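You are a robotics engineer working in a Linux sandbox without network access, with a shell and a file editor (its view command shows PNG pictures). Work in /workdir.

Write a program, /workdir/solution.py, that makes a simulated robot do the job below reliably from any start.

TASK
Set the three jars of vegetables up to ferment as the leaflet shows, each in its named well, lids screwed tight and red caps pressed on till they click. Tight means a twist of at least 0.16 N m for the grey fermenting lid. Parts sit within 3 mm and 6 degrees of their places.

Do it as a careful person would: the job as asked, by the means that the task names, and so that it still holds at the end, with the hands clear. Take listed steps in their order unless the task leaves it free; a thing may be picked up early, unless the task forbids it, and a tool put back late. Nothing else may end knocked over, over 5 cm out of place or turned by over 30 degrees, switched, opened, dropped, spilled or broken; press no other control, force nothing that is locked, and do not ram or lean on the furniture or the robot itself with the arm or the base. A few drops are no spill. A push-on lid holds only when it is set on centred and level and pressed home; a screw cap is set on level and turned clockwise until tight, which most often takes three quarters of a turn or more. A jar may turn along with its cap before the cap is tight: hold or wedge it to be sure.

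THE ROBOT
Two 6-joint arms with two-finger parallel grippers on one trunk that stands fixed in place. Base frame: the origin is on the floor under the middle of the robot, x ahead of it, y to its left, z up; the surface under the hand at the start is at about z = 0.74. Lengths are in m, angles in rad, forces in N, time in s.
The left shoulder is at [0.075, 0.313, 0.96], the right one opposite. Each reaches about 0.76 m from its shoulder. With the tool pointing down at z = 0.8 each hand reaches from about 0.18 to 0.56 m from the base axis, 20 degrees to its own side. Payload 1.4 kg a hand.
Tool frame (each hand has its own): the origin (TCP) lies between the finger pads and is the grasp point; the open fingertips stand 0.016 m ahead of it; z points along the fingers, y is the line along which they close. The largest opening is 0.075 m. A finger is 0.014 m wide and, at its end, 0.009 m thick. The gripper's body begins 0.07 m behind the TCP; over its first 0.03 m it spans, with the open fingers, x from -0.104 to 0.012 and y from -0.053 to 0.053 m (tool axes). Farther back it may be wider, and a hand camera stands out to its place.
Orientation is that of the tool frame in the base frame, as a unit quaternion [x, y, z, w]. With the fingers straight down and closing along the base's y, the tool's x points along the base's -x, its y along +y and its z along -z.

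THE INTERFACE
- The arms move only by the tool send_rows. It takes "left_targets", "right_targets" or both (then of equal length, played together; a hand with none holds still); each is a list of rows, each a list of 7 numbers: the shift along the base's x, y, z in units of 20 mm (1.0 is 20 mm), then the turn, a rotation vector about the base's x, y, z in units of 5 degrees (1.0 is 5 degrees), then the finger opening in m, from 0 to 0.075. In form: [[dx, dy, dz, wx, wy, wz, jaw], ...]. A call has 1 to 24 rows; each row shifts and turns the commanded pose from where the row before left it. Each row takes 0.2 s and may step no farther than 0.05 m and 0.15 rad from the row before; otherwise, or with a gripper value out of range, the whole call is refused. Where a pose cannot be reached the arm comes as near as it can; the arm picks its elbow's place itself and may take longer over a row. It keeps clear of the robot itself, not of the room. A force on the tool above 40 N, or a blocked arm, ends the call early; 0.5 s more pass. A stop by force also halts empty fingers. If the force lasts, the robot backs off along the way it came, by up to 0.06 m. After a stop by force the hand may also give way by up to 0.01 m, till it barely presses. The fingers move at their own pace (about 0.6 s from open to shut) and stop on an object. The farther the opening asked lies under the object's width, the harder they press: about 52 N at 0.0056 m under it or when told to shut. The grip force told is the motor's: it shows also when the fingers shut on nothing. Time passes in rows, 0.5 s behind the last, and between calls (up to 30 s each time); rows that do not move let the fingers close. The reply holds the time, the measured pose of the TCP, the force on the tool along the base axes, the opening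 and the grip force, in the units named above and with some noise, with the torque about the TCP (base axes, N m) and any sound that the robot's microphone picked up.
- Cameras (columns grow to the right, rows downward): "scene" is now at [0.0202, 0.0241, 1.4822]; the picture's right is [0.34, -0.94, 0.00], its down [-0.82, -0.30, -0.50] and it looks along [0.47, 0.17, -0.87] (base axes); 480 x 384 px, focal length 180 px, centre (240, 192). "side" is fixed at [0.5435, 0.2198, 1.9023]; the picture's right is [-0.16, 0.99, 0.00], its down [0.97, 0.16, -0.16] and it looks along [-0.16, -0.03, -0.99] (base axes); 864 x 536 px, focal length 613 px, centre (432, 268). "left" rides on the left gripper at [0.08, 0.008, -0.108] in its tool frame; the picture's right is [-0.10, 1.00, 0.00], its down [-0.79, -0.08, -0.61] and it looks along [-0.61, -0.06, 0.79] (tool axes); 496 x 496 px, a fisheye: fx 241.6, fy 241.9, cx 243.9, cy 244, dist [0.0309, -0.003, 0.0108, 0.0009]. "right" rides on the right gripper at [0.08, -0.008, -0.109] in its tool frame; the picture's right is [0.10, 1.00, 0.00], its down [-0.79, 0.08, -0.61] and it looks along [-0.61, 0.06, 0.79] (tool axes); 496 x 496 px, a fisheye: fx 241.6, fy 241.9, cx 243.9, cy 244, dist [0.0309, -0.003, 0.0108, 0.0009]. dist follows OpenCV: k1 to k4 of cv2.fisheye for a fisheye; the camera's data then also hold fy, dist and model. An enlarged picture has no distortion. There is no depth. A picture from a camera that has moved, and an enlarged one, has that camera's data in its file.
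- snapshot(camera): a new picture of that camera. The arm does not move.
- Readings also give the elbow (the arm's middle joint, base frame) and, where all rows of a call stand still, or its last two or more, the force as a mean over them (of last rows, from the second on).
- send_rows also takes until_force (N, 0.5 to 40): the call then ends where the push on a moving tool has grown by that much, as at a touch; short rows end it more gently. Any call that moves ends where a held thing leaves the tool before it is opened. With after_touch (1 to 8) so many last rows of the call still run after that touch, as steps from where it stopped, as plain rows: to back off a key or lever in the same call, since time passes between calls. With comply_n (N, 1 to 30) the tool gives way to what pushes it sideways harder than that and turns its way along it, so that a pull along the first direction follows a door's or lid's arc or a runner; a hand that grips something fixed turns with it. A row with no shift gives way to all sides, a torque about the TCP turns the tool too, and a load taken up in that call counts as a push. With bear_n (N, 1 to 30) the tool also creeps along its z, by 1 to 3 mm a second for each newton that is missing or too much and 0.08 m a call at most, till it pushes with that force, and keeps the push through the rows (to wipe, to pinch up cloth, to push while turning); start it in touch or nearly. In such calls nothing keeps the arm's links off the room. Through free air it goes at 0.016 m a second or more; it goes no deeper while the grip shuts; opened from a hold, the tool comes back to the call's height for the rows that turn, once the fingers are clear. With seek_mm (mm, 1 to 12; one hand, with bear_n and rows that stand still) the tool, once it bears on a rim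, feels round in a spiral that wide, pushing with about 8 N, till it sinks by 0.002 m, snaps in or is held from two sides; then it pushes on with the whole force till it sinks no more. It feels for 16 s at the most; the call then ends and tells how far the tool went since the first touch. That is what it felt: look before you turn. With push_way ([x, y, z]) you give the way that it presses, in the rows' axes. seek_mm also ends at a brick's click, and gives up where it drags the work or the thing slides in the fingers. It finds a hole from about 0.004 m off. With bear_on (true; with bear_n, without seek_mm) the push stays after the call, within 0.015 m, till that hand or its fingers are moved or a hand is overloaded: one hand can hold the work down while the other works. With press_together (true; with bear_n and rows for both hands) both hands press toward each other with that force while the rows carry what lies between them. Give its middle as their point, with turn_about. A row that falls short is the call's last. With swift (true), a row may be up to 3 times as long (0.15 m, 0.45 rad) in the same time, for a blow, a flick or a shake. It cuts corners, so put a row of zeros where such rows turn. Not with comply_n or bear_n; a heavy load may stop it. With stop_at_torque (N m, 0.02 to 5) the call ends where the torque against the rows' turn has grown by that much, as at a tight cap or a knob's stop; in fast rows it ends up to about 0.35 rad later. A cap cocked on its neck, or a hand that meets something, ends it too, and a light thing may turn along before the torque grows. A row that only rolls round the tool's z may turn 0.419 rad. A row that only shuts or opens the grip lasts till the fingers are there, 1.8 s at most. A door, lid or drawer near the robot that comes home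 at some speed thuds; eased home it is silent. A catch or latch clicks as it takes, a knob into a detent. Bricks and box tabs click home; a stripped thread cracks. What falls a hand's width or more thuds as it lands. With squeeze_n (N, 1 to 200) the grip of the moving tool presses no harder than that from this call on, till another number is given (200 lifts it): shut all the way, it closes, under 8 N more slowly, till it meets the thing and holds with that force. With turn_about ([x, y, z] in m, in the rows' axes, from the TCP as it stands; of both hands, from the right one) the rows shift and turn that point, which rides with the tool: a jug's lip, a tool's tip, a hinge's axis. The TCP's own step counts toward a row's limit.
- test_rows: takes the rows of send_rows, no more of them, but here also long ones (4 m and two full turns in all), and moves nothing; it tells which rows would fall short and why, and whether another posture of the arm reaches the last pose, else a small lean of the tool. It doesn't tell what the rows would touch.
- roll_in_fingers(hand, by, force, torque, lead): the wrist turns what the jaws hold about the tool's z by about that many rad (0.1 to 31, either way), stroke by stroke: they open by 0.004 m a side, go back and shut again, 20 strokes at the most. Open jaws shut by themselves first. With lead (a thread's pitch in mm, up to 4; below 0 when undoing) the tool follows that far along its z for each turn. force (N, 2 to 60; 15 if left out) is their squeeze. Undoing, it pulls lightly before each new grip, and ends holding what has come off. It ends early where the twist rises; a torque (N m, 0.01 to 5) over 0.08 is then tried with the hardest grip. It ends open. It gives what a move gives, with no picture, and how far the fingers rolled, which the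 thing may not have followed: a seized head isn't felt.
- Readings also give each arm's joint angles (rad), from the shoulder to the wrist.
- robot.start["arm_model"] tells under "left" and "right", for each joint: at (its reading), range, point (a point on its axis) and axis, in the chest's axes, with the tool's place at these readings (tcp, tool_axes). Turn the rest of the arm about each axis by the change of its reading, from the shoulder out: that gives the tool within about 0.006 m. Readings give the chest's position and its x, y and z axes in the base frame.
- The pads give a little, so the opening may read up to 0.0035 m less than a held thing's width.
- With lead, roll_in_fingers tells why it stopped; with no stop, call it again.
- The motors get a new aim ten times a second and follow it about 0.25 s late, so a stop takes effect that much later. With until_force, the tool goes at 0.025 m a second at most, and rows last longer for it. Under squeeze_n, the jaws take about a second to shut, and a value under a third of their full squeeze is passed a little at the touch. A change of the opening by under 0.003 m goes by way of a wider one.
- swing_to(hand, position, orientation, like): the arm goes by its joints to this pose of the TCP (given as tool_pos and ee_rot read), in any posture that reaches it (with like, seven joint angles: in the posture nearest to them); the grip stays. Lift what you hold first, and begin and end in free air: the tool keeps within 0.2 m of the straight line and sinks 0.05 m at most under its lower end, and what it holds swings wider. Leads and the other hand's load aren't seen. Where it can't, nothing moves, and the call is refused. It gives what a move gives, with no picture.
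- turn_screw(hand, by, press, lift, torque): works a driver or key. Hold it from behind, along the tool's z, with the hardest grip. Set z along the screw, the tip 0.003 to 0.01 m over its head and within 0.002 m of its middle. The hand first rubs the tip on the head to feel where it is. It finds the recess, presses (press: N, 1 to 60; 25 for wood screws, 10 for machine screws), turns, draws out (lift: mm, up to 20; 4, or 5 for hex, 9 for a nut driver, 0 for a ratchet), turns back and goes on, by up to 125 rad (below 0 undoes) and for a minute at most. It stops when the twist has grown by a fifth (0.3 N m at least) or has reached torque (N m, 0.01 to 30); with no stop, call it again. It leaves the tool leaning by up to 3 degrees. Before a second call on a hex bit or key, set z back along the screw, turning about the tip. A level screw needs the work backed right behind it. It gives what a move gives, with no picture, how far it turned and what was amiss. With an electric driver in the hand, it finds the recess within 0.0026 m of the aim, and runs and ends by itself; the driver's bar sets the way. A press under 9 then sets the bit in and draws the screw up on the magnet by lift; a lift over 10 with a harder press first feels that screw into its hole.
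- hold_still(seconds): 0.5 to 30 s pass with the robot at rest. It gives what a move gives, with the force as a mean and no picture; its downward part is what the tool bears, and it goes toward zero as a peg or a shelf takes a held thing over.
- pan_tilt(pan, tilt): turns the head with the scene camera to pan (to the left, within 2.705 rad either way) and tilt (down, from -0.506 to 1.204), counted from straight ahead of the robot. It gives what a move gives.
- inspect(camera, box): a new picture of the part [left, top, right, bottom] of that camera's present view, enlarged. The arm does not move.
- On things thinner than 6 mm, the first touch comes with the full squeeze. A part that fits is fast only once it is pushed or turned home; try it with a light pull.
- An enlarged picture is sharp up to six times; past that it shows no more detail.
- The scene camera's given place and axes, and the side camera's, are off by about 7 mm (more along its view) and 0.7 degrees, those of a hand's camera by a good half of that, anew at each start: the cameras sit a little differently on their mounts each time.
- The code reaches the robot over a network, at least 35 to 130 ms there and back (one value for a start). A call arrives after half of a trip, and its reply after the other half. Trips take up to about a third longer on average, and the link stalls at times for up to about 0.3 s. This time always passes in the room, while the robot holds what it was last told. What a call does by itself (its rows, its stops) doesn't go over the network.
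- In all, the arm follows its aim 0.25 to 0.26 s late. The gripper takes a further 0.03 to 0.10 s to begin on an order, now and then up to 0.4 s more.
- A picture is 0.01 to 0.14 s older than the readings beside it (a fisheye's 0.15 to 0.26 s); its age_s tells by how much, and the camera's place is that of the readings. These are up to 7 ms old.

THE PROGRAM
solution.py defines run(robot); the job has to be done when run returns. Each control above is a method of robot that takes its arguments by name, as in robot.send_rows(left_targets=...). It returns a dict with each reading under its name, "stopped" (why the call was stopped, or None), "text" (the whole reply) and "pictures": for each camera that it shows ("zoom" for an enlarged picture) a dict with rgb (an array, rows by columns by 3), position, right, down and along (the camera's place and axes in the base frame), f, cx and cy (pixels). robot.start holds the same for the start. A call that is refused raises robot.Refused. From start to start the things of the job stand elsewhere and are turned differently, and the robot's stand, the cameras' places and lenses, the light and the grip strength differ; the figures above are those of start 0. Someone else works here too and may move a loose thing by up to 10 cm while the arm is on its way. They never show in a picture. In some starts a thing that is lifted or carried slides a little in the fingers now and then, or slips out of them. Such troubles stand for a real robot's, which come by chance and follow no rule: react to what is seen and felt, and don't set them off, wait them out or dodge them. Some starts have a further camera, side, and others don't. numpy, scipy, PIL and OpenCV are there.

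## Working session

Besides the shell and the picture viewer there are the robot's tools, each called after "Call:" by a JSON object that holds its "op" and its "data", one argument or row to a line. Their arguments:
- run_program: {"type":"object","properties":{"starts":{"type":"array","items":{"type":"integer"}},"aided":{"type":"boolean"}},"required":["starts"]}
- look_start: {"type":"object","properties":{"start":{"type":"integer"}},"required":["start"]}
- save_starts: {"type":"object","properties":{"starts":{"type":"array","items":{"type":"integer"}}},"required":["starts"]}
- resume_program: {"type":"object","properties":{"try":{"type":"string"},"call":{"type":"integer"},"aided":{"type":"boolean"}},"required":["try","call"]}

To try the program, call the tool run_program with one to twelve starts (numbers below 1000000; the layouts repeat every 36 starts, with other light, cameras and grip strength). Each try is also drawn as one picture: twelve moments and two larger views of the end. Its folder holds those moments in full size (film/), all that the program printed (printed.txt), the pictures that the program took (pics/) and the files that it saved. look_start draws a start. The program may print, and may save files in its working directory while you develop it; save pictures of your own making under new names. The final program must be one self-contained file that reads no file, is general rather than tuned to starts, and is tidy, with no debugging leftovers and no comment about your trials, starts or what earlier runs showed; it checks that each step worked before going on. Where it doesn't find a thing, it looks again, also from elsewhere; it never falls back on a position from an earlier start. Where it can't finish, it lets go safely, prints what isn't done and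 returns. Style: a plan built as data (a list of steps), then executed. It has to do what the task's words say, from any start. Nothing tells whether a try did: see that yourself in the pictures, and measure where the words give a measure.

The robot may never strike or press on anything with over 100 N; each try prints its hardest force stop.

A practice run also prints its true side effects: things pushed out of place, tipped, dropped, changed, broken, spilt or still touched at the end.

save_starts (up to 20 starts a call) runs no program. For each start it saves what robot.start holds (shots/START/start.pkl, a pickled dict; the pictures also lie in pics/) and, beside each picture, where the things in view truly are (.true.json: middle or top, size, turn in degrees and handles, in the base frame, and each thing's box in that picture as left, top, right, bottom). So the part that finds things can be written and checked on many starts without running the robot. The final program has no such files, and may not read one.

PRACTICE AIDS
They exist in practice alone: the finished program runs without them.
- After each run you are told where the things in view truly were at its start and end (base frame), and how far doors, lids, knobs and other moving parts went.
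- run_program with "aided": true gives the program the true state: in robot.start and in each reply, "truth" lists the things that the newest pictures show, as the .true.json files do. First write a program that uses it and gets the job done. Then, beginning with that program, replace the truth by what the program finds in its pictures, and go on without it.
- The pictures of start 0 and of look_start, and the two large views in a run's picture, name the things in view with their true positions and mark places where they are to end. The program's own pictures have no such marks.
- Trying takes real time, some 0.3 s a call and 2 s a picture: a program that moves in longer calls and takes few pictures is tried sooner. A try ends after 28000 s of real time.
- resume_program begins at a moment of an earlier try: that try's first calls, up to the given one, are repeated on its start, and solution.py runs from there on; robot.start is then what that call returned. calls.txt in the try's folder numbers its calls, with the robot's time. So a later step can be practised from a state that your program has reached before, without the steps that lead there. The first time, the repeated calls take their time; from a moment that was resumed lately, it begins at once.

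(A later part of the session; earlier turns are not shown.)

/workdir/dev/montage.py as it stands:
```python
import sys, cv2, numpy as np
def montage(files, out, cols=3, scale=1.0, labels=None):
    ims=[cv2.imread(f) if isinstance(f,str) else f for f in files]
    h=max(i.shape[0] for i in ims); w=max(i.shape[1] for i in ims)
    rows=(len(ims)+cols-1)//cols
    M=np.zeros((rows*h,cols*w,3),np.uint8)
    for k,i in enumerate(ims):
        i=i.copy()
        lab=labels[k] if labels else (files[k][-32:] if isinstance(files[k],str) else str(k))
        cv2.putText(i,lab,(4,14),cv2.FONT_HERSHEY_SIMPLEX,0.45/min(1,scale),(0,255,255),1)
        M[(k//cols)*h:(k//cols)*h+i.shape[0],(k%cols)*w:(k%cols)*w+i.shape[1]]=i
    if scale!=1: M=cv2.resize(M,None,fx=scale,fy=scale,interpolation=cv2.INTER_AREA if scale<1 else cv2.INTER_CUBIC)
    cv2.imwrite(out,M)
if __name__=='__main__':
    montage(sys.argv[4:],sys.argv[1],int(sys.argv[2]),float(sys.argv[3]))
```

```bash
cd /workdir/dev; wc -l src/*.py *.py; cat harness.py; cat lib.py; cat ed.py; cat ck.py
```

```text
   162 src/00_geometry.py
   189 src/10_shapes.py
   154 src/20_view.py
   171 src/30_belief.py
   454 src/40_sight.py
   159 src/50_arm.py
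   299 src/60_planner.py
   496 src/70_job.py
    25 b1.py
    12 b2.py
    72 base.py
    35 c1.py
    34 c2.py
    29 c3.py
    21 c4.py
     9 ck.py
     6 ed.py
   111 harness.py
    13 k1.py
    12 k2.py
    22 k3.py
    10 k4.py
    32 kin0.py
    17 lib.py
    15 montage.py
    18 p1.py
    69 p2.py
     9 p3.py
    14 rec.py
    13 s1.py
    10 t1.py
    33 t2.py
     9 t3.py
    15 t4.py
    13 t5.py
    13 t6.py
    54 t7.py
    16 truth.py
    25 v1.py
   163 vis0.py
    12 x1.py
    25 x2.py
    15 x3.py
  3085 total
"""dev wrapper: logging, overlays, checkpoints"""
import sys,time,traceback,io
from lib import *
LOG=open('log.txt','w',buffering=1)
def log(*a): print(*a,file=LOG)
def f1(v,k=1e3): return '['+' '.join('%.1f'%(x*k) for x in np.ravel(v))+']'
class Counter:
    def __init__(s,robot,n=0): s.robot=robot;s.start=robot.start;s.Refused=robot.Refused;s.n=n;s.truth={};s.last=None
    def __getattr__(s,n):
        if n.startswith('__'): raise AttributeError(n)
        def f(**k):
            r=getattr(s.robot,n)(**k);s.n+=1;s.last=r
            if r.get('truth') and r.get('pictures'): s.truth=r['truth']
            t=r.get('text','')
            for line in t.split('\n'):
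                if any(w in line.lower() for w in('sound','click','thud','crack','heard','stopped','short','reach','left the')): log('   TEXT',s.n,line[:300])
            return r
        return f
class Pick(pickle.Pickler):
    def persistent_id(s,o): return 'robot' if isinstance(o,Counter) else None
    def reducer_override(s,o):
        if isinstance(o,View): return (object.__new__,(View,),{k:v for k,v in o.__dict__.items() if k in('focal','centre','fisheye','told','size')})
        return NotImplemented
def dump(o,f): Pick(open(f,'wb')).dump(o)
def undump(f,robot):
    u=pickle.Unpickler(open(f,'rb'));u.persistent_load=lambda i:robot;return u.load()
def overlay(S,look,scale=1,only=None):
    im=canvas(look.view,scale,.8);m=cv2.resize(look.view.open,None,fx=scale,fy=scale)<128;im[m]=im[m]*.75;P=S.placed()
    for t,F in P:
        if (only and t not in only) or t.kind in('rack','leaflet') and only: continue
        r=S.visible_outline(look,t.shape,F,[e for e in P if e[0] is not t])[0]
        if len(r): dots(im,look.view.project(look.local(carry(F,r[::2,:3]))),scale,r=.6)
    return im
def wrap(cls,name):
    def deco(f):
        old=getattr(cls,name);setattr(cls,name,lambda s,*a,**k:f(old,s,*a,**k))
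    return deco
os.makedirs('ov',exist_ok=True)
NOTE=[]
@wrap(Sight,'absorb')
def _(old,s,look,seen,slopes,fit,*a):
    NOTE.append(fit);return old(s,look,seen,slopes,fit,*a)
def true_of(s,t):
    c=[x for x in (s.robot.truth or []) if x['name'].split()[-1]==t.kind and norm(np.array(x['centre'])-t.middle)<.03]
    return min(c,key=lambda x:norm(np.array(x['centre'])-t.middle)) if c else None
@wrap(Sight,'observe')
def _(old,s,look,things):
    out=[];m=s.measure
    def meas(look,t,placed):
        NOTE.clear();v=m(look,t,placed)
        if v is not None:
            e=f'{t.kind[:3]}:'+('MISS' if not v else '%.2f'%NOTE[-1].share)
            if v and (len(things)<5 or norm(NOTE[-1].twist[:3])>.003): e+=f1(t.frame[:3,:3]@NOTE[-1].twist[:3])
            out.append(e)
        return v
    s.measure=meas
    try: v=old(s,look,things)
    finally: del s.measure
    tr=''
    if len(things)<5:
        for t in things:
            x=true_of(s,t)
            if x: tr+=f" {t.kind[:3]}{'*' if t.in_hand() else ''}-true{f1(t.middle-x['centre'])} lean {lean(t.frame)/DEG:.1f}/{x['tilt']}"
    log(f'  look {s.robot.n}',' '.join(out),tr)
    cv2.imwrite(f'ov/{s.robot.n:04d}.jpg',overlay(s,look,1,things if len(things)<5 else None));return v
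@wrap(Arm,'drive')
def _(old,s,path,free=True,press=0.):
    try: old(s,path,free,press)
    finally:
        T=chain(s.side,np.array([path[-1],s.joints]))[2];r=s.reply;h=''
        if s.held and not free:
            x=tru_(s.robot,s.held);h=f' foot {s.held.frame[2,3]*1e3:.1f} true {x}'
            if s.held.kind=='lid': h+=' jar %s'%(tru_(s.robot,s.held,'jar',.08),)
        log(f"  drv {s.robot.n} {s.side[0]} n{len(path)} at{f1(s.frame[:3,3])} miss{f1((T[1]-T[0])[:3,3])} F{f1(r[s.side+'_wrist_force'],1)} Tz {s.felt()[1][2]:.2f} w {s.opening*1e3:.1f}",'' if free else f'p{np.max(press):.0f}',h)
def tru_(robot,thing,kind=None,d=.03):
    c=[x for x in (robot.last or {}).get('truth') or [] if x['name'].split()[-1]==(kind or thing.kind) and norm(np.array(x['centre'])-thing.middle)<d]
    c.sort(key=lambda x:norm(np.array(x['centre'])-thing.middle))
    return c and ' '.join('%.0f'%v for v in (*np.array(c[0]['centre'])*1e3,c[0]['yaw'],c[0]['tilt']))
@wrap(Arm,'grip')
def _(old,s,*a,**k):
    p=s.frame;r=old(s,*a,**k);log(f"  grip {s.robot.n} {a} -> {s.opening*1e3:.1f} f {s.reply[s.side+'_finger_force']} moved{f1((s.frame-p)[:3,3])}");return r
@wrap(Worker,'pick')
def _(old,s,m):
    z=m.grasp[:3,2];log(f'PICK {m.thing.kind} {m.arm.side} at{f1(m.thing.middle)} cost {m.cost:.2f} tilt {np.arccos(-z[2])/DEG:.0f} spot {m.spot}');return old(s,m)
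@wrap(Worker,'carry_out')
def _(old,s,step):
    if step.kind in s.stacks[step.vegetable]: return
    return old(s,step)
@wrap(Worker,'advance')
def _(old,s,step):
    dump(s,f'ck_{s.robot.n:04d}.pkl');log(f'STEP {step} call {s.robot.n} cpu {time.process_time():.0f} wall {time.time()-T0:.0f}')
    try: return old(s,step)
    except Trouble as e:
        log('TROUBLE',repr(e),'at',[f.name for f in traceback.extract_tb(e.__traceback__) if '/src/' in f.filename])
        if STOP and not isinstance(e,Moved): raise KeyboardInterrupt
        raise
STOP=[]
T0=time.time()
def start(robot,ck=None):
    if ck is None: return Worker(Counter(robot))
    return undump(ck,Counter(robot,int(ck[-8:-4])))
DATA=open('data.pkl','wb')
@wrap(Arm,'send')
def _(old,s,aims,**k):
    q0=s.joints.copy();a0=s.aim.copy();r=old(s,aims,**k);p=s.reply
    pickle.dump(dict(n=s.robot.n,side=s.side,q0=q0,a0=solve_joints(s.side,a0),cmd=solve_joints(s.side,np.array(aims)),q=s.joints.copy(),k=k,F=p[s.side+'_wrist_force'],T=p[s.side+'_torque'],t=p['clock'],held=s.held and s.held.kind,stop=r,ja=p.get(s.side+'_joint angles')),DATA);DATA.flush();return r
def height_on(thing,base): return (inverse(base.frame)@thing.frame)[2,3]
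def tru(W,thing):
    c=[x for x in W.robot.last.get('truth',[]) if x['name'].split()[-1]==thing.kind and norm(np.array(x['centre'])-thing.middle)<.03]
    c.sort(key=lambda x:norm(np.array(x['centre'])-thing.middle))
    return c and (c[0]['centre'],c[0]['yaw'],c[0]['tilt'])
"""dev: load the sources into one namespace"""
import glob,os,json,pickle
os.environ.setdefault('OMP_NUM_THREADS','1')
for _f in sorted(glob.glob('/workdir/dev/src/*.py')): exec(compile(open(_f).read(),_f,'exec'))
np.set_printoptions(precision=4,suppress=True,linewidth=170)
from montage import montage
def load(f):
    d=json.load(open(f[:-4]+'.json'));d['rgb']=cv2.imread(f)[:,:,::-1].copy();return d
def probe(run):
    log=[l for l in pickle.load(open(run+'/log.pkl','rb')) if l[0]=='pic'];fs=sorted(glob.glob(run+'/pics/*.png'))[4:]
    return [dict(cam=l[1],box=l[2],tag=l[3],pic=load(f),r=l[5],truth=l[6],f=f) for l,f in zip(log,fs)]
def tool_of(r,h): return pose(r[h+'_tool_pos'],Rotation.from_quat(r[h+'_ee_rot']).as_matrix())
def canvas(v,scale=1,gamma=1): return cv2.resize((255*(v.image[:,:,::-1]/255)**gamma).astype(np.uint8),None,fx=scale,fy=scale,interpolation=cv2.INTER_CUBIC)
def dots(im,px,scale=1,col=(0,255,0),r=.8):
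    for x,y in (px+.5)*scale-.5:
        if abs(x)<5000 and abs(y)<5000: cv2.circle(im,(int(x*16),int(y*16)),int(16*r),col,-1,cv2.LINE_AA,4)
    return im
import glob
def sub(f,a,b,n=1):
    f=glob.glob('/workdir/dev/src/'+f+'*')[0];s=open(f).read();assert s.count(a)>=1,('missing',f,a);assert n==0 or s.count(a)==n,('count',s.count(a),a);open(f,'w').write(s.replace(a,b))
def cut(f,a,b,new):
    """replace from the start of a up to the start of b"""
    f=glob.glob('/workdir/dev/src/'+f+'*')[0];s=open(f).read();assert s.count(a)==1,('count',s.count(a),a);i=s.index(a);j=s.index(b,i+1) if b else len(s);open(f,'w').write(s[:i]+new+s[j:])
from lib import *
import io
class Counter: pass
def load_ck(f,robot=None):
    class U(pickle.Unpickler):
        def persistent_load(s,i): return robot
        def find_class(s,m,n):
            return globals()[n] if m in('lib','harness','__main__') and n in globals() else super().find_class(m,n)
    return U(open(f,'rb')).load()
```

```bash
cd /workdir/dev; cat src/70_job.py
```

```text
# ---------------------------------------------------------------------------- the job

@dataclass
class Step:
    """One entry of the plan: a method of the Worker, and for "fit" the part and its jar."""
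    action: str
    kind: str = ""
    vegetable: str = ""
    tries: int = 0
    done: bool = False

    def __str__(self):
        return f"{self.kind} for the {self.vegetable}" if self.kind else self.action.replace("_", " ")


def make_plan():
    """The leaflet's steps in its order, each for the three jars."""
    def fit(*kinds):
        return [Step("fit", kind, vegetable) for kind in kinds for vegetable in VEGETABLES]

    return [Step("look_round"), Step("make_room"), *fit("jar", "weight", "lid"),
            Step("make_room"), *fit("airlock", "float", "cap"), Step("look_round")]


def fills_grip(arm):
    return abs(arm.opening - arm.part.width + 0.001) < 0.004


def is_tight(twists):
    return sum(twist > TIGHT_TWIST for twist in twists) >= 2 or max(twists, default=0) > 1.6 * TIGHT_TWIST


def seat_on(thing, base):
    """Where a thing's foot is in the frame of its base."""
    return (inverse(base.frame) @ thing.frame)[:3, 3]


def is_inside(thing, base):
    """Whether a part has passed the mouth of its base."""
    foot = seat_on(thing, base)
    return norm(foot[:2]) < 0.006 and foot[2] < PARTS[thing.kind].mouth - 0.0045


def in_grip(arm, height):
    """A point of the held part's axis, in the tool's frame."""
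    return carry(inverse(arm.frame) @ arm.held.frame, height * UP)


def tilt_of(arm):
    """How the hand leans when the part that it holds is upright."""
    axis = (inverse(arm.frame) @ arm.held.frame)[:3, 2]
    return np.array([np.arctan2(-axis[0], -axis[2])])


def holding_for(arm, base, grasp):
    """A function that gives the tool pose which has the held part's foot so high on base()."""
    def tool(height):
        seat = inverse(arm.frame) @ arm.held.frame
        mismatch = (grasp @ seat)[:2, :2]
        twirl = np.arctan2(mismatch[1, 0] - mismatch[0, 1], np.trace(mismatch))
        return base() @ pose(height * UP) @ spin(twirl) @ inverse(seat)
    return tool


class Worker:
    """Carries out the steps of the plan, checking each by sight and by feel."""

    MOST_TRIES = 10

    def __init__(self, robot):
        self.robot, belief = robot, Belief()
        self.arms = {side: Arm(robot, belief, side) for side in ARM_FOOT}
        self.sight = Sight(robot, belief, self.arms)
        self.planner = Planner(self.sight)
        self.trouble, self.last_aim, self.last_base = None, None, None
        self.fumbles, self.excused, self.combed_for = 0, set(), set()

    # ---- getting about

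    @staticmethod
    def park_joints(arm):
        way = np.sign(ARM_FOOT[arm.side][1])
        return solve_joints(arm.side, pose([0.1, 0.62 * way, 1.02], pointing(1.45 * way, 0.25)))

    def park(self, arm):
        if not arm.parked:
            goal = self.park_joints(arm)
            arm.travel([goal] if self.sight.table is None else self.planner.route(arm, goal, np.inf))
            arm.parked = True

    def go_over(self, arm, aim, thing=None):
        """Takes a hand to the pose aim(), pausing higher up for a look while its place is vague."""
        for other in self.arms.values():
            if other is not arm:
                self.park(other)
        self.last_aim = arm.side, aim()
        for height in (0.1, 0.05):
            if thing and arm.doubt(arm.joints_for(aim()), thing) > 0.006:
                inward = unit((ARM_FOOT[arm.side] - aim()[:3, 3]) * [1, 1, 0])
                stops = arm.joints_for(pose(height * UP + np.arange(0, 0.2, 0.02)[:, None] * inward) @ aim())
                stops = stops[joint_room(stops) > 0.05]
                if len(stops):
                    gaps = self.planner.gaps(arm, stops, WIDE_OPEN, self.planner.obstacles())
                    arm.travel(self.planner.route(arm, stops[gaps.clip(None, 0.015).argmax()]))
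                    self.sight.glance(arm.side)
        arm.travel(self.planner.route(arm, arm.joints_for(aim())))

    # ---- looking

    def lost(self):
        return {thing for thing in self.sight.things if thing.kind in PARTS and not thing.known}

    def look_round(self, step=None):
        """Looks the table over with the head's camera and, for what that does not show, with the hands'."""
        for arm in self.arms.values():
            self.park(arm)
        if self.sight.table is None or not self.sight.one("well").known:
            self.robot.pan_tilt(pan=0.25 + 0.1 * np.sin(2.0 * step.tries - 2.0) if step else 0.25, tilt=0.9)
            self.robot.hold_still(seconds=0.5)
        self.sight.survey()
        if self.lost() - self.combed_for:
            self.combed_for = self.lost()
            last_seen = next(iter(self.lost())).pivot[:3, 3]
            for corners in sorted(self.sight.cells(2, 5), key=lambda corners: norm(corners.mean(0) - last_seen)):
                arm, tool = self.planner.viewpoint(corners.mean(0))
                if arm and self.lost():
                    arm.jaw = WIDE_OPEN
                    self.go_over(arm, lambda: tool)
                    self.sight.comb(arm.side, corners)
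            self.combed_for = self.lost()

    def check_loose(self, arm, thing):
        """Makes sure from where the hand hovers that a thing and its neighbours are there, and measures it closely."""
        before = thing.middle
        look, verdicts = self.sight.glance(arm.side)
        said = self.sight.peer(arm.side, [thing])[thing], verdicts.get(thing)
        if said[0] is False or said == (None, False):
            self.sight.lose(thing)
            self.sight.search([look], [thing.kind], before)
            if not thing.known:
                self.sight.mirages.append((thing.kind, before))
            raise (Moved if thing.known else Trouble)(f"the {thing.kind} is not where it was")
        gone = {other for other, there in verdicts.items() if there is False and other.is_loose()} - self.excused - {thing}
        if gone:
            self.excused |= gone
            raise Trouble(f"a {gone.pop().kind} is not where it was")
        if norm(thing.middle - before) > 0.012:
            raise Moved(f"the {thing.kind} has shifted")

    def check_base(self, arm, base):
        """Makes sure that what the held part goes onto is there, and measures both closely."""
        verdicts = self.sight.glance(arm.side)[1]
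        closely = self.sight.peer(arm.side, [base, arm.held])
        if closely[base] is False and not verdicts.get(base):
            if base.kind == "airlock":
                self.sight.lose(base)
            if base.kind == "airlock" or not verdicts.get(self.sight.one("stand")):
                raise Trouble(f"the {base.kind} is not where it was")
        if closely[arm.held] is False and not verdicts.get(arm.held):
            raise Trouble(f"the {arm.held.kind} has turned in the fingers")

    def check_seat(self, arm, thing, base, strict):
        """Looks whether a part that was let go sits in its place."""
        part = PARTS[thing.kind]
        seen = self.sight.peer(arm.side, [thing], [base])[thing]
        for height in (part.seat, part.mouth - 0.012, part.mouth):
            if not seen:
                thing.put(base, pose(height * UP), spreads(2, 3, 3), spreads(2, 3, 4))
                seen = self.sight.glance(arm.side)[1].get(thing)
        if not seen:
            self.leave_on(thing, base, part.seat)
        if seen is False and thing.kind in ("airlock", "float", "cap"):
            self.sight.lose(thing)
            raise Trouble(f"the {thing.kind} is not on the {base.kind}")
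        seat = inverse(base.frame) @ thing.frame
        aside, over = norm(carry(seat, thing.shape.height / 2 * UP)[:2]), seat[2, 3] - part.seat
        if over > 0.008 or strict and (over > 0.0025 or lean(seat) > 4.5 * DEG or aside > 0.0024 and thing.kind == "weight"):
            raise Moved(f"the {thing.kind} sits {aside / MM:.1f} mm aside, {over / MM:.1f} mm high and leans {lean(seat) / DEG:.0f} degrees")
        thing.home = True

    # ---- taking and leaving

    def pick(self, move):
        arm, thing, part = move.arm, move.thing, move.part
        opening = part.opening if thing.is_loose() else min(part.width + part.wider + 0.004, WIDE_OPEN)

        def grasp(height=0.0):
            return raised(thing.frame @ move.grasp, height)

        arm.jaw = opening if arm.side in self.sight.aimed else WIDE_OPEN
        self.go_over(arm, lambda: grasp(part.hover), thing)
        if arm.side not in self.sight.aimed:
            self.sight.aim_camera(arm)
        if arm.jaw != opening:
            arm.grip(opening)
        if thing.is_loose():
            self.check_loose(arm, thing)
        else:
            self.sight.glance(arm.side)
        arm.settle(grasp(part.hover), GRASP_POINT, 3 * MM)
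        arm.glide(grasp(0.002))
        if self.sight.peer(arm.side, [thing])[thing] is False and thing.is_loose():
            self.sight.lose(thing)
            raise Trouble(f"the {thing.kind} is not between the fingers")
        arm.settle(grasp(), GRASP_POINT, 1.3 * MM)
        self.take_up(arm, thing, part)
        self.fumbles = 0

    @staticmethod
    def take_up(arm, thing, part):
        """Shuts the fingers on a thing, which squares it up between the pads."""
        arm.part = part
        arm.grip(0.0)
        if not fills_grip(arm):
            raise Hindered(f"the fingers shut to {arm.opening:.4f} m on the {thing.kind}")
        seat = inverse(arm.frame) @ thing.frame
        axis = seat[:3, 2]
        square = turn(np.cross(axis, unit(axis * [1, 0, 1]))) @ seat[:3, :3]
        point = carry(seat, part.grasp * UP) * [1, 0, 1]
        thing.put(arm, pose(point, square) @ pose(-part.grasp * UP),
                  np.array([1.0 * MM, 0.4 * MM, 1.0 * MM, 0.6 * DEG, 0.6 * DEG, 0.6 * DEG]),
                  np.array([5 * MM, 0.3 * MM, 5 * MM, 0.5 * DEG, 8 * DEG, 0.5 * DEG]), point)
        arm.held = thing

    @staticmethod
    def let_go(arm, wider):
        arm.held = None
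        arm.grip(min(arm.part.width + wider, WIDE_OPEN))

    def leave_on(self, thing, base, height):
        """Takes a part to rest on its base, which may have shifted under it."""
        if base.kind == "jar":
            self.sight.belief.loosen(base.part, spreads(1.2, 0, 0))
        thing.put(base, pose(height * UP), spreads(*PARTS[thing.kind].play), spreads(2, 4, 3))

    def set_on_table(self, arm, spot):
        thing = arm.held
        grasp = self.planner.grasps(arm, thing, pose(spot), arm.part, tilt_of(arm))[1][0]
        tool = holding_for(arm, lambda: pose(spot), grasp)
        arm.rise(0.025)
        self.go_over(arm, lambda: tool(0.02))
        self.sight.glance(arm.side)
        self.sight.peer(arm.side, [thing])
        arm.glide(tool(0.004))
        arm.settle(tool(0.004), in_grip(arm, 0), 3 * MM)
        for _ in range(3):
            if thing.frame[2, 3] > TABLE_Z + 0.0005 and arm.felt()[0][2] < 6:
                arm.shift(-(thing.frame[2, 3] - TABLE_Z + 0.001) * UP, in_grip(arm, 0), free=False)
        self.sight.lay(thing, pose([*thing.frame[:2, 3], TABLE_Z]), 2)
        self.let_go(arm, 0.02)
        arm.rise(arm.part.hover)
        if self.sight.peer(arm.side, [thing])[thing] is False:
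            self.sight.lose(thing)
            raise Trouble(f"the {thing.kind} does not stand where it was set")

    def put_down(self, arm):
        """Sets what a hand holds on the handiest free spot."""
        thing, tilt = arm.held, tilt_of(arm)
        spots = self.planner.free_spots(thing, arm, arm, self.planner.obstacles(), tilt[0])
        self.set_on_table(arm, min(spots, key=lambda spot: self.planner.grasps(arm, thing, pose(spot), arm.part, tilt)[0][0]))

    def make_room(self, step):
        """Moves the parts that the hands could not get at once the jars and what goes on them stand in the way."""
        for thing in self.sight.things:
            move = thing.is_loose() and self.planner.way_out(thing)
            if move:
                self.pick(move)
                self.set_on_table(move.arm, move.spot)

    # ---- fitting

    def lower_in(self, arm, base, tool):
        """Lines the held part up over the mouth of its base and lowers it in, anew if it catches on the rim."""
        thing, part = arm.held, arm.part
        over, inside = part.mouth + 0.004, max(part.mouth - 0.007, part.release)
        for _ in range(5):
            arm.glide(tool(over))
            for _ in range(3):
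                before = tool(over)
                self.sight.peer(arm.side, [base, thing])
                arm.settle(tool(over), in_grip(arm, 0), 1.1 * MM)
                if norm(carry(tool(over) - before, in_grip(arm, 0))) < 1.5 * MM:
                    break
            for _ in range(2):
                arm.shift(carry(tool(inside) - arm.frame, in_grip(arm, 0)), in_grip(arm, 0), free=False)
                if seat_on(thing, base)[2] < inside + 0.002:
                    return arm.glide(tool(part.release), 0.006, free=False)
                if arm.felt()[0][2] > 6:
                    break
        raise Hindered(f"the {thing.kind} does not go onto the {base.kind}")

    @staticmethod
    def turning(arm, angles):
        """Joints that turn the held lid clockwise by these angles along its thread."""
        axis = pose(arm.held.frame[:3, 3])
        return arm.joints_for(raised(axis @ spin(-angles) @ inverse(axis) @ arm.frame, -THREAD_PITCH * angles / (2 * np.pi)))

    def screw_down(self, arm, jar):
        """Turns the lid stroke by stroke until it is tight, pressing the jar into its well so that it stays."""
        tilt, first, last = self.planner.stroke(arm, arm.held)
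        turned, twists = 0.0, []
        while True:
            arm.rest()
            room = (tilt_and_heading(arm.frame)[1] - last + 0.5) % (2 * np.pi) - 0.5
            angles = np.arange(0, max(room, 0) + 0.045, 0.09)
            path, row = self.turning(arm, angles), 0
            while row + 1 < len(path) and not is_tight(twists):
                late = turned + angles[row] > 5 or max(twists, default=0) > TIGHT_TWIST / 2
                start, row = row, min(row + (5 if late else 10), len(path) - 1)
                arm.drive(path[start:row + 1], False, 30.0 if late else 14.0)
                twists.append(arm.felt()[1][2])
            arm.bear(0.0, path[row])
            turned += angles[row]
            if is_tight(twists):
                return
            if turned > 6 * np.pi:
                raise Trouble("the lid does not get tight")
            self.regrip(arm, jar, arm.part.held_at(first, tilt))

    def regrip(self, arm, jar, grasp):
        """Lets the lid go, turns the open hand back round it and takes it again."""
        lid, part = arm.held, arm.part
        axis = pose(lid.frame[:3, 3])
        self.leave_on(lid, jar, seat_on(lid, jar)[2])
        self.let_go(arm, WIDE_OPEN)
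        (tilt, heading), (new_tilt, new_heading) = (tilt_and_heading(frame) for frame in (arm.frame, grasp))
        headings = heading + np.linspace(0, (new_heading - heading + 0.5) % (2 * np.pi) - 0.5, 12)
        arm.travel(arm.joints_for(axis @ part.held_at(headings, np.linspace(tilt, new_tilt, 12))))
        self.sight.peer(arm.side, [lid])
        arm.settle(pose(lid.frame[:3, 3]) @ grasp, GRASP_POINT, 1.3 * MM)
        self.take_up(arm, lid, part)

    def drive_home(self, arm, base, tool):
        """Seats a part that has passed the mouth of its base: by screwing, by pressing or by centring it to drop."""
        thing, part, touching = arm.held, arm.part, arm.joints
        if thing.kind == "lid":
            arm.bear(part.press, touching)
            return self.screw_down(arm, base)
        if thing.kind == "cap":
            for force in (8.0, 14.0, 20.0, 26.0, 32.0):
                if not arm.clicked:
                    arm.bear(force, touching)
        elif part.press:
            for force in (part.press / 2, part.press):
                arm.bear(force, touching)
        if part.press:
            arm.rest()
        self.sight.peer(arm.side, [base, thing])
        if not part.press:
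            for _ in range(2):
                arm.settle(tool(part.release), in_grip(arm, thing.shape.height / 2), 0.8 * MM)
        if seat_on(thing, base)[2] > part.release + 0.004:
            raise Trouble(f"the {thing.kind} does not go home")

    def base_of(self, kind, vegetable):
        onto = PARTS[kind].onto
        return self.sight.one("well", vegetable) if onto == "well" else self.sitting(onto, vegetable)

    def sitting(self, kind, vegetable):
        """The part of this kind that sits on a vegetable's stack, if there is one."""
        base = self.base_of(kind, vegetable)
        return next((thing for thing in self.sight.all(kind) if base and thing.parent is base), None)

    def fetch(self, step, base):
        """Takes the step's part in hand, by way of the table where no arm can do it all; gives that arm."""
        for _ in range(4):
            sitting = self.sitting(step.kind, step.vegetable)
            things = [sitting] if sitting else [thing for thing in self.sight.all(step.kind)
                                                if thing.is_loose() and thing.colour in (step.kind, step.vegetable)]
            if not things:
                if step.tries % 4 == 2:
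                    self.combed_for, self.sight.mirages = set(), []
                raise Trouble(f"no {step.kind} is to be seen")
            move = self.planner.best_move(things, base)
            if not np.isfinite(move.cost):
                break
            self.pick(move)
            if move.spot is None:
                return move.arm
            self.set_on_table(move.arm, move.spot)
        raise Trouble(f"no {step.kind} is within reach")

    def fit(self, step):
        """Puts one part in its place."""
        base = self.last_base = self.base_of(step.kind, step.vegetable)
        arm = self.busy_arm()
        if arm and (arm.part != PARTS[step.kind] or arm.held.colour not in (step.kind, step.vegetable) or self.fumbles > 1):
            self.put_down(arm)
        arm = self.busy_arm() or self.fetch(step, base)
        thing, part, arm.clicked = arm.held, arm.part, False
        if is_inside(thing, base):
            tool = holding_for(arm, lambda: base.frame, inverse(base.frame) @ arm.frame)
            if thing.kind == "lid":
                arm.drive(self.turning(arm, -np.arange(0, 0.9, 0.09)), False, 14.0)
        else:
            arm.rise(0.025)
            cost, grasps = self.planner.fittings(arm, thing, base, tilt_of(arm))
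            if not np.isfinite(cost[0]):
                raise Trouble(f"the {thing.kind} cannot be fitted as it is held")
            tool = holding_for(arm, lambda: base.frame, grasps[0])
            self.go_over(arm, lambda: tool(part.mouth + 0.025), base)
            self.check_base(arm, base)
            self.lower_in(arm, base, tool)
        self.drive_home(arm, base, tool)
        self.leave_on(thing, base, part.seat)
        self.let_go(arm, part.wider)
        arm.rise(part.hover + 0.01)
        self.check_seat(arm, thing, base, strict=step.tries < self.MOST_TRIES / 2)
        if thing.kind == "cap" and not arm.clicked and step.tries < 3:
            thing.home = False
            raise Moved("the cap did not click")

    # ---- going through the plan

    def busy_arm(self):
        return next((arm for arm in self.arms.values() if arm.held), None)

    def free_hand(self, arm):
        """Finds out what a hand still holds, leaves a part that is in its place there, and draws the hand up."""
        thing, base = arm.held, self.last_base
        if thing:
            arm.grip(0.0)
            if not fills_grip(arm):
                self.sight.lose(thing)
                self.last_aim = arm.held = None
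            elif base and base.is_known() and base.kind == arm.part.onto and arm.part.press and is_inside(thing, base):
                self.leave_on(thing, base, seat_on(thing, base)[2])
                arm.held = None
        if not arm.held and not arm.jaw and arm.opening > 0.003:
            arm.grip(min(arm.opening + arm.part.wider, WIDE_OPEN))
        arm.rise(0.045)

    def recover(self):
        """After trouble: takes the hands out of the work and, if they are empty, looks everything over."""
        trouble, self.trouble = self.trouble, None
        for arm in self.arms.values():
            if not arm.parked:
                self.free_hand(arm)
        if isinstance(trouble, Hindered) and self.last_aim:
            self.planner.grudges.append(self.last_aim)
        self.fumbles += 1
        if not self.busy_arm() and self.sight.one("well").known:
            self.look_round()

    def is_done(self, step):
        if not step.kind:
            return step.done
        thing = self.sitting(step.kind, step.vegetable)
        return bool(thing and thing.home)

    def next_step(self, plan):
        """The first step that is still to do and can be done: all that comes before it on its jar is done."""
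        given_up = set()
        for step in plan:
            if not self.is_done(step) and step.vegetable not in given_up:
                if step.tries < self.MOST_TRIES:
                    return step
                if not self.sight.one("well").known:
                    break
                given_up |= {step.vegetable} - {""}
        return None

    def attempt(self, step):
        step.tries += 1
        try:
            if self.trouble:
                return self.recover()
            getattr(self, step.action)(step)
            step.done = True
        except (Trouble, self.robot.Refused, ArithmeticError, LookupError, ValueError, cv2.error) as trouble:
            print(f"{step}: {trouble}")
            self.trouble = None if isinstance(trouble, Moved) else trouble

    def finish(self):
        """Sets down what is still held and takes the hands clear."""
        for arm in self.arms.values():
            for _ in range(3):
                try:
                    if self.trouble and not arm.parked:
                        self.free_hand(arm)
                    if arm.held:
                        self.put_down(arm)
                    self.park(arm)
                    break
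                except (Trouble, self.robot.Refused, ValueError) as trouble:
                    print(f"clearing the {arm.side} hand: {trouble}")
                    self.trouble = trouble


def run(robot):
    plan, worker = make_plan(), Worker(robot)
    while step := worker.next_step(plan):
        worker.attempt(step)
    worker.finish()
    undone = [str(step) for step in plan if step.kind and not worker.is_done(step)]
    print("Not done: " + ", ".join(undone) if undone else "All three jars are set up.")
```

```bash
cd /workdir/dev; cat src/00_geometry.py src/10_shapes.py
```

```text
"""Sets three jars of vegetables up to ferment: jars, weights, lids, airlocks, floats, caps.

Things are found by fitting their outlines to the pictures. One Kalman filter holds their poses
together with the errors of the arms and of the cameras' mounts, so that each look serves both.
The job itself is the list of steps from make_plan(), which run() carries out.
"""
import copy
import itertools
from dataclasses import dataclass, replace

import cv2
import numpy as np
from numpy.linalg import norm
from scipy.spatial.transform import Rotation

MM = 1e-3
DEG = np.pi / 180
TABLE_Z = 0.74
UP = np.array([0.0, 0.0, 1.0])


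class Trouble(Exception):
    """A step did not go as it should; the text says what was seen or felt."""


class Moved(Trouble):
    """Something is not where it was, but its new place is known."""


class Hindered(Trouble):
    """The arm could not do as it should, and had better try another way."""


# ---------------------------------------------------------------------------- geometry

def unit(v):
    return v / (norm(v, axis=-1, keepdims=True) + 1e-12)


def pose(place=(0.0, 0.0, 0.0), axes=np.eye(3)):
    """Homogeneous transform; both parts may have leading dimensions."""
    place, axes = np.asarray(place, float), np.asarray(axes, float)
    out = np.zeros(np.broadcast_shapes(place.shape[:-1], axes.shape[:-2]) + (4, 4))
    out[..., :3, :3], out[..., :3, 3], out[..., 3, 3] = axes, place, 1.0
    return out


def turn(rotvec):
    rotvec = np.asarray(rotvec, float)
    return Rotation.from_rotvec(rotvec.reshape(-1, 3)).as_matrix().reshape(rotvec.shape + (3,))


def rotvec_of(axes):
    return Rotation.from_matrix(axes).as_rotvec()


def nudge(twist):
    """Transform for a small shift and turn."""
    return pose(twist[..., :3], turn(twist[..., 3:]))


def spin(angle):
    return pose(axes=turn(np.asarray(angle, float)[..., None] * UP))


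def inverse(frame):
    axes = np.swapaxes(frame[..., :3, :3], -1, -2)
    return pose(-(axes @ frame[..., :3, 3:])[..., 0], axes)


def carry(frame, points):
    """Points (rows) given in a frame, expressed outside it."""
    if frame.ndim == 2:
        return points @ frame[:3, :3].T + frame[:3, 3]
    rows = frame[..., :3, :].reshape(-1, 4) @ np.c_[points, np.ones(len(points))].T
    return np.swapaxes(rows.reshape(frame.shape[:-2] + (3, len(points))), -1, -2)


def adjoint(frame):
    """Matrix that expresses a twist given in a frame outside it."""
    axes = frame[:3, :3]
    return np.block([[axes, np.cross(frame[:3, 3], axes.T).T], [np.zeros((3, 3)), axes]])


def lean(frame):
    """Angle between a frame's z and the vertical."""
    return np.arccos(np.clip(frame[..., 2, 2], -1, 1))


def raised(frame, height):
    return pose(np.asarray(height, float)[..., None] * UP) @ frame


def grid(*ranges):
    return np.stack(np.meshgrid(*ranges, indexing="ij"), -1).reshape(-1, len(ranges))


def span(half, step):
    count = int(np.ceil(half / step))
    return np.arange(-count, count + 1) * step


def pointing(heading, tilt):
    """Tool axes with the fingers leaning by tilt from straight down toward heading."""
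    lean_axes = turn(np.asarray(tilt, float)[..., None] * np.array([0.0, -1.0, 0.0]))
    return spin(heading)[..., :3, :3] @ lean_axes @ np.diag([-1.0, 1.0, -1.0])


# ---------------------------------------------------------------------------- kinematics

UPPER_ARM, FOREARM, FOREARM_BEND = 0.264, np.hypot(0.245, 0.06), np.arctan2(0.06, 0.245)
SHOULDER_OUT, WRIST_LINK = 0.02, 0.074
WRIST_IN_TOOL = np.array([-0.0439, 0.0, -0.1663])
ARM_FOOT = {"left": np.array([0.06, 0.3, 0.96]), "right": np.array([0.06, -0.3, 0.96])}
# Joints as used here: swing, shoulder, elbow, wrist pitch, wrist yaw, roll, alike for both arms.
JOINT_LOW = np.array([-2.5, -1.5, FOREARM_BEND + 0.2, -1.5, -1.35, -2.02])
JOINT_HIGH = np.array([2.5, 2.02, 2.9, 1.5, 1.35, 2.02])


def chain(side, joints):
    """A point on each joint's axis, those axes and the tool's pose."""
    swing, shoulder, elbow, bend, yaw, roll = np.moveaxis(joints[..., None], -2, 0)
    out = np.concatenate([np.cos(swing), np.sin(swing), 0 * swing], -1)
    across = np.cross(UP, out)
    fore, pitch = shoulder + elbow - FOREARM_BEND, shoulder + elbow + bend - np.pi / 2
    link = np.cos(pitch) * out - np.sin(pitch) * UP
    back = -np.sin(pitch) * out - np.cos(pitch) * UP
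    z = np.cos(yaw) * link + np.sin(yaw) * across
    x = np.cos(roll) * back + np.sin(roll) * np.cross(z, back)
    steps = [ARM_FOOT[side] + 0 * out, SHOULDER_OUT * out,
             UPPER_ARM * (np.sin(shoulder) * out + np.cos(shoulder) * UP),
             FOREARM * (np.sin(fore) * out + np.cos(fore) * UP), WRIST_LINK * link, 0 * out]
    points = np.cumsum(np.stack(steps, -2), -2)
    axes = np.stack([UP + 0 * out, across, across, across, -back, z], -2)
    tool = np.stack([x, np.cross(z, x), z], -1)
    return points, axes, pose(points[..., 5, :] - tool @ WRIST_IN_TOOL, tool)


def solve_joints(side, tool):
    """Joints for a tool pose; the elbow is straight where the pose is too far."""
    x, z = tool[..., :3, 0], tool[..., :3, 2]
    wrist = tool[..., :3, 3] + tool[..., :3, :3] @ WRIST_IN_TOOL - ARM_FOOT[side]
    swing = np.arctan2(wrist[..., 1], wrist[..., 0])
    out = np.stack([np.cos(swing), np.sin(swing), 0 * swing], -1)
    pitch = np.arctan2(-z[..., 2], (z * out).sum(-1))
    yaw = np.arcsin(np.clip((z * np.cross(UP, out)).sum(-1), -1, 1))
    ahead = (wrist * out).sum(-1) - SHOULDER_OUT - WRIST_LINK * np.cos(pitch)
    above = wrist[..., 2] + WRIST_LINK * np.sin(pitch)
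    fold = np.arccos(np.clip((ahead ** 2 + above ** 2 - UPPER_ARM ** 2 - FOREARM ** 2)
                             / (2 * UPPER_ARM * FOREARM), -1, 1))
    shoulder = np.arctan2(ahead, above) - np.arctan2(FOREARM * np.sin(fold), UPPER_ARM + FOREARM * np.cos(fold))
    elbow = fold + FOREARM_BEND
    back = -np.sin(pitch)[..., None] * out - np.cos(pitch)[..., None] * UP
    roll = np.arctan2((x * np.cross(z, back)).sum(-1), (x * back).sum(-1))
    return np.stack([swing, shoulder, elbow, pitch - shoulder - elbow + np.pi / 2, yaw, roll], -1)


def joint_room(joints):
    """Angle left to the nearest joint limit; negative beyond it."""
    return np.minimum(joints - JOINT_LOW, JOINT_HIGH - joints).min(-1)


# ---------------------------------------------------------------------------- shapes

@dataclass
class Lathe:
    """A surface of revolution: (radius, height) in mm from the bottom up."""
    profile: tuple
    solid: bool = True
    rings: tuple = ()     # corners whose whole circle shows
    hidden: tuple = ()    # corners whose circle does not show


@dataclass
class Shape:
    height: float
    lathes: tuple = ()
    prism: tuple = ()     # length along y and the cross-section's corners (x, z), in mm
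    bodies: tuple = ()    # cylinders (radius, bottom, top) in mm that fill the thing out
    dye: tuple = ()       # points in mm that show its colour


def ring(radius, height, count=12):
    return tuple((radius * np.cos(a), radius * np.sin(a), height) for a in np.arange(count) * 2 * np.pi / count)


def block(length, width, height):
    return length, ((-width / 2, 0), (width / 2, 0), (width / 2, height), (-width / 2, height))


SHAPES = {
    "jar": Shape(0.105, (Lathe(((25.4, 2.8), (25.4, 72)), rings=(1,)), Lathe(((25.1, 104.9),), False, (0,)),
                         Lathe(((22.45, 104.9),), False, (0,))), bodies=((29, 0, 105),), dye=ring(17, 66)),
    "weight": Shape(0.0293, (Lathe(((20.55, 0.3), (20.55, 8.7), (19.4, 11.3))),
                             Lathe(((6.85, 11.3), (6.85, 27.7), (4.9, 29.3)), hidden=(0,))),
                    bodies=((20.6, 0, 11), (7, 11, 29.3)), dye=ring(15, 6)),
    "lid": Shape(0.0278, (Lathe(((29.7, 0), (29.7, 15.2))), Lathe(((11, 15.5), (11, 26.7), (10.1, 27.8))),
                          Lathe(((6.2, 27.8),), False, (0,))), bodies=((30, 0, 15.5), (11, 15.5, 28)), dye=ring(25, 8)),
    "airlock": Shape(0.068, (Lathe(((16.9, 18.5), (16.9, 68)), False, (1,)), Lathe(((15, 68),), False, (0,)),
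                             Lathe(((3.95, 19.3), (3.95, 50.5), (2.6, 51.8)), hidden=(0,))),
                     bodies=((4, 0, 18), (17, 18, 68))),
    "float": Shape(0.03, (Lathe(((10.45, 0), (10.45, 29), (9.3, 29.9))),), bodies=((10.5, 0, 30),), dye=ring(6, 18)),
    "cap": Shape(0.012, (Lathe(((20.4, 0), (20.4, 11.4), (19.3, 12))),), bodies=((20.5, 0, 12),), dye=ring(14, 7)),
    "well": Shape(0.0177, (Lathe(((30.2, 17.7),), False, (0,)),)),
    "stand": Shape(0.028, prism=block(300, 92, 27.7),
                   dye=tuple(itertools.product((-34, 34), (-138, -50, 50, 138), (27.7,)))),
    "rack": Shape(0.017, prism=block(200, 50, 17), dye=tuple(itertools.product((-15, 15), (-88, -30, 30, 88), (17,)))),
    "leaflet": Shape(0.265, prism=(420, ((0, 0), (120, 0), (144, 265))),
                     dye=tuple((144 * up, y, 265 * up) for up in (0.05, 0.3, 0.58, 0.85) for y in (-195, -75, 75, 195))),
}
WELL_FLOOR, WELL_PITCH = 0.010, 0.1
VEGETABLES = ("kraut", "beet", "carrot")
# Colours against the table's: log red/green, log blue/green and log brightness.
COLOURS = {
    "kraut": (0.05, -0.6, 0.12), "beet": (0.68, 0.08, -0.9), "carrot": (0.66, -0.76, -0.25),
    "weight": (0.34, -0.3, -0.44), "lid": (0.07, -0.04, -0.62), "float": (0.28, -1.16, 0.15),
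    "cap": (1.16, -0.2, -0.8), "stand": (0.43, -0.51, -0.12), "rack": (0.14, -0.2, 0.36), "leaflet": (0.15, -0.2, 0.25),
}


def lathe_outline(lathe, eye, step):
    """Points and tangents of a lathe's outline as seen from eye."""
    profile = np.array(lathe.profile, float) * MM
    facing, away = np.arctan2(eye[1], eye[0]), max(np.hypot(eye[0], eye[1]), 1e-6)
    rises = np.diff(profile, axis=0)
    grazing = np.arccos(np.clip((profile[:-1, 0] + rises[:, 0] * (eye[2] - profile[:-1, 1]) / rises[:, 1]) / away, -1, 1))
    seen = [np.pi * (eye[2] < profile[0, 1]), *grazing, np.pi * (eye[2] > profile[-1, 1])]
    for corner, (radius, height) in enumerate(profile):
        low, high = sorted(seen[corner:corner + 2])
        low *= corner not in lathe.rings
        count = int((high - low) * radius / min(step, radius / 4) + 0.5) * (corner not in lathe.hidden)
        arc = low + (high - low) * (np.arange(count) + 0.5) / max(count, 1)
        arc = facing + np.r_[arc, -arc]
        yield np.c_[radius * np.cos(arc), radius * np.sin(arc), height + 0 * arc, -np.sin(arc), np.cos(arc), 0 * arc]
    for start, rise, angle in zip(profile, rises, grazing):
        count = int(norm(rise) / step) * (0 < angle < np.pi)
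        line = start + rise * (np.arange(count)[:, None] + 0.5) / max(count, 1)
        for way in (facing - angle, facing + angle):
            plane = np.array([[np.cos(way), np.sin(way), 0], [0, 0, 1]])
            yield np.c_[line @ plane, np.tile(unit(rise) @ plane, (count, 1))]


def line_outline(start, end, step):
    count = max(int(norm(end - start) / step), 1)
    points = start + (end - start) * (np.arange(count)[:, None] + 0.5) / count
    return np.c_[points, np.tile(unit(end - start), (count, 1))]


def prism_faces(prism):
    """Outward normals and offsets of a prism's faces: the long ones, then the two ends."""
    section = np.insert(np.array(prism[1], float) * MM, 1, 0, axis=1)
    normals = unit(np.cross([0, 1, 0], np.roll(section, -1, 0) - section))
    offsets = np.r_[(normals * section).sum(1), [prism[0] * MM / 2] * 2]
    return section, np.r_[normals, [[0, -1, 0], [0, 1, 0]]], offsets


def prism_outline(prism, eye, step):
    section, normals, offsets = prism_faces(prism)
    shows = normals @ eye > offsets
    ends = normals[-2:] * offsets[-1]
    for face, (corner, following) in enumerate(zip(section, np.roll(section, -1, 0))):
        if shows[face] or shows[(face - 1) % len(section)]:
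            yield line_outline(corner + ends[0], corner + ends[1], step)
        for end, end_shows in zip(ends, shows[-2:]):
            if shows[face] or end_shows:
                yield line_outline(corner + end, following + end, step)


def behind_cylinder(points, eye, radius, bottom, top):
    ray = eye - points
    a = (ray[:, :2] ** 2).sum(1) + 1e-12
    b = (points[:, :2] * ray[:, :2]).sum(1)
    square = b * b - a * ((points[:, :2] ** 2).sum(1) - radius ** 2)
    root = np.sqrt(np.maximum(square, 0))
    cuts = (np.array([[bottom], [top]]) - points[:, 2]) / (ray[:, 2] + 1e-12)
    enter = np.maximum(np.maximum((-b - root) / a, cuts.min(0)), 0)
    return (square > 0) & (enter < np.minimum(np.minimum((root - b) / a, cuts.max(0)), 1))


def behind_prism(points, eye, prism):
    _, normals, offsets = prism_faces(prism)
    rate = (eye - points) @ normals.T + 1e-12
    cuts = (offsets - points @ normals.T) / rate
    return np.where(rate < 0, cuts, 0).max(1).clip(0) < np.where(rate > 0, cuts, 1).min(1).clip(None, 1)


def outline(shape, eye, step):
    """Rows of point and tangent on all edges that a shape shows to eye, in its own frame."""
    if shape.prism:
        return np.concatenate(list(prism_outline(shape.prism, eye, 3 * step)))
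    parts = []
    for lathe in shape.lathes:
        rows = np.concatenate(list(lathe_outline(lathe, eye, step)))
        for other in shape.lathes:
            if other.solid and other is not lathe:
                (radius, bottom), top = other.profile[0], other.profile[-1][1]
                rows = rows[~behind_cylinder(rows[:, :3], eye, (radius - 0.3) * MM, (bottom + 0.3) * MM, (top - 0.3) * MM)]
        parts.append(rows)
    return np.concatenate(parts)


def hidden_by(shape, points, eye):
    """Which points a shape hides from eye, all in its frame."""
    points = points + 1.5 * MM * unit(eye - points)
    if shape.prism:
        return behind_prism(points, eye, shape.prism)
    hidden = np.zeros(len(points), bool)
    for lathe in shape.lathes:
        if lathe.solid:
            (radius, bottom), top = lathe.profile[0], lathe.profile[-1][1]
            hidden |= behind_cylinder(points, eye, (radius + 0.7) * MM, bottom * MM, (top + 0.7) * MM)
    return hidden


def hull_of(shape):
    """Corners of a hull round a shape."""
    if shape.prism:
        return np.array([(x, y, z) for x, z in shape.prism[1] for y in (-shape.prism[0] / 2, shape.prism[0] / 2)]) * MM
    return np.array([point for radius, *heights in shape.bodies for z in heights for point in ring(radius, z)]).reshape(-1, 3) * MM


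def shape_distance(shape, points):
    """Signed distance from points in a shape's frame to it."""
    if shape.prism:
        _, normals, offsets = prism_faces(shape.prism)
        over = points @ normals.T - offsets
        return np.where(over.max(-1) > 0, norm(over.clip(0), axis=-1), over.max(-1))
    radial, height = np.hypot(points[..., 0], points[..., 1]), points[..., 2]
    nearest = np.full(radial.shape, np.inf)
    for radius, bottom, top in np.array(shape.bodies).reshape(-1, 3) * MM:
        out, over = radial - radius, np.maximum(bottom - height, height - top)
        nearest = np.minimum(nearest, np.hypot(out.clip(0), over.clip(0)) + np.maximum(out, over).clip(None, 0))
    return nearest


# The gripper in its tool frame, in mm; a finger's y counts from its inner face.
FINGER_EDGES = (((6, 0, 16), (-6, 0, 16), (-30, 0.8, -10.4)), ((6, 3, 16), (6, 7.65, -10.6), (6, 12.8, -23)))
FINGER_HULL = ((7, -1, 17), (-7, -1, 17), (7, 4.5, 17), (-32, -1, -10), (-106, -1, -48), (8, -1, -60),
               (7, 11, -10), (8, 33, -42), (8, 33, -60))
PALM_HULL = tuple(itertools.product((-105, 14), (-62, 62), (-50, -125)))


def on_finger(corners, opening, way):
    return (np.array(corners) * MM + [0, opening / 2, 0]) * [1, way, 1]


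def finger_outline(opening):
    lines = [on_finger(edge, opening, way) for edge in FINGER_EDGES for way in (-1, 1)]
    return np.concatenate([line_outline(start, end, 0.7 * MM)[1:-1] for line in lines for start, end in zip(line, line[1:])])
```

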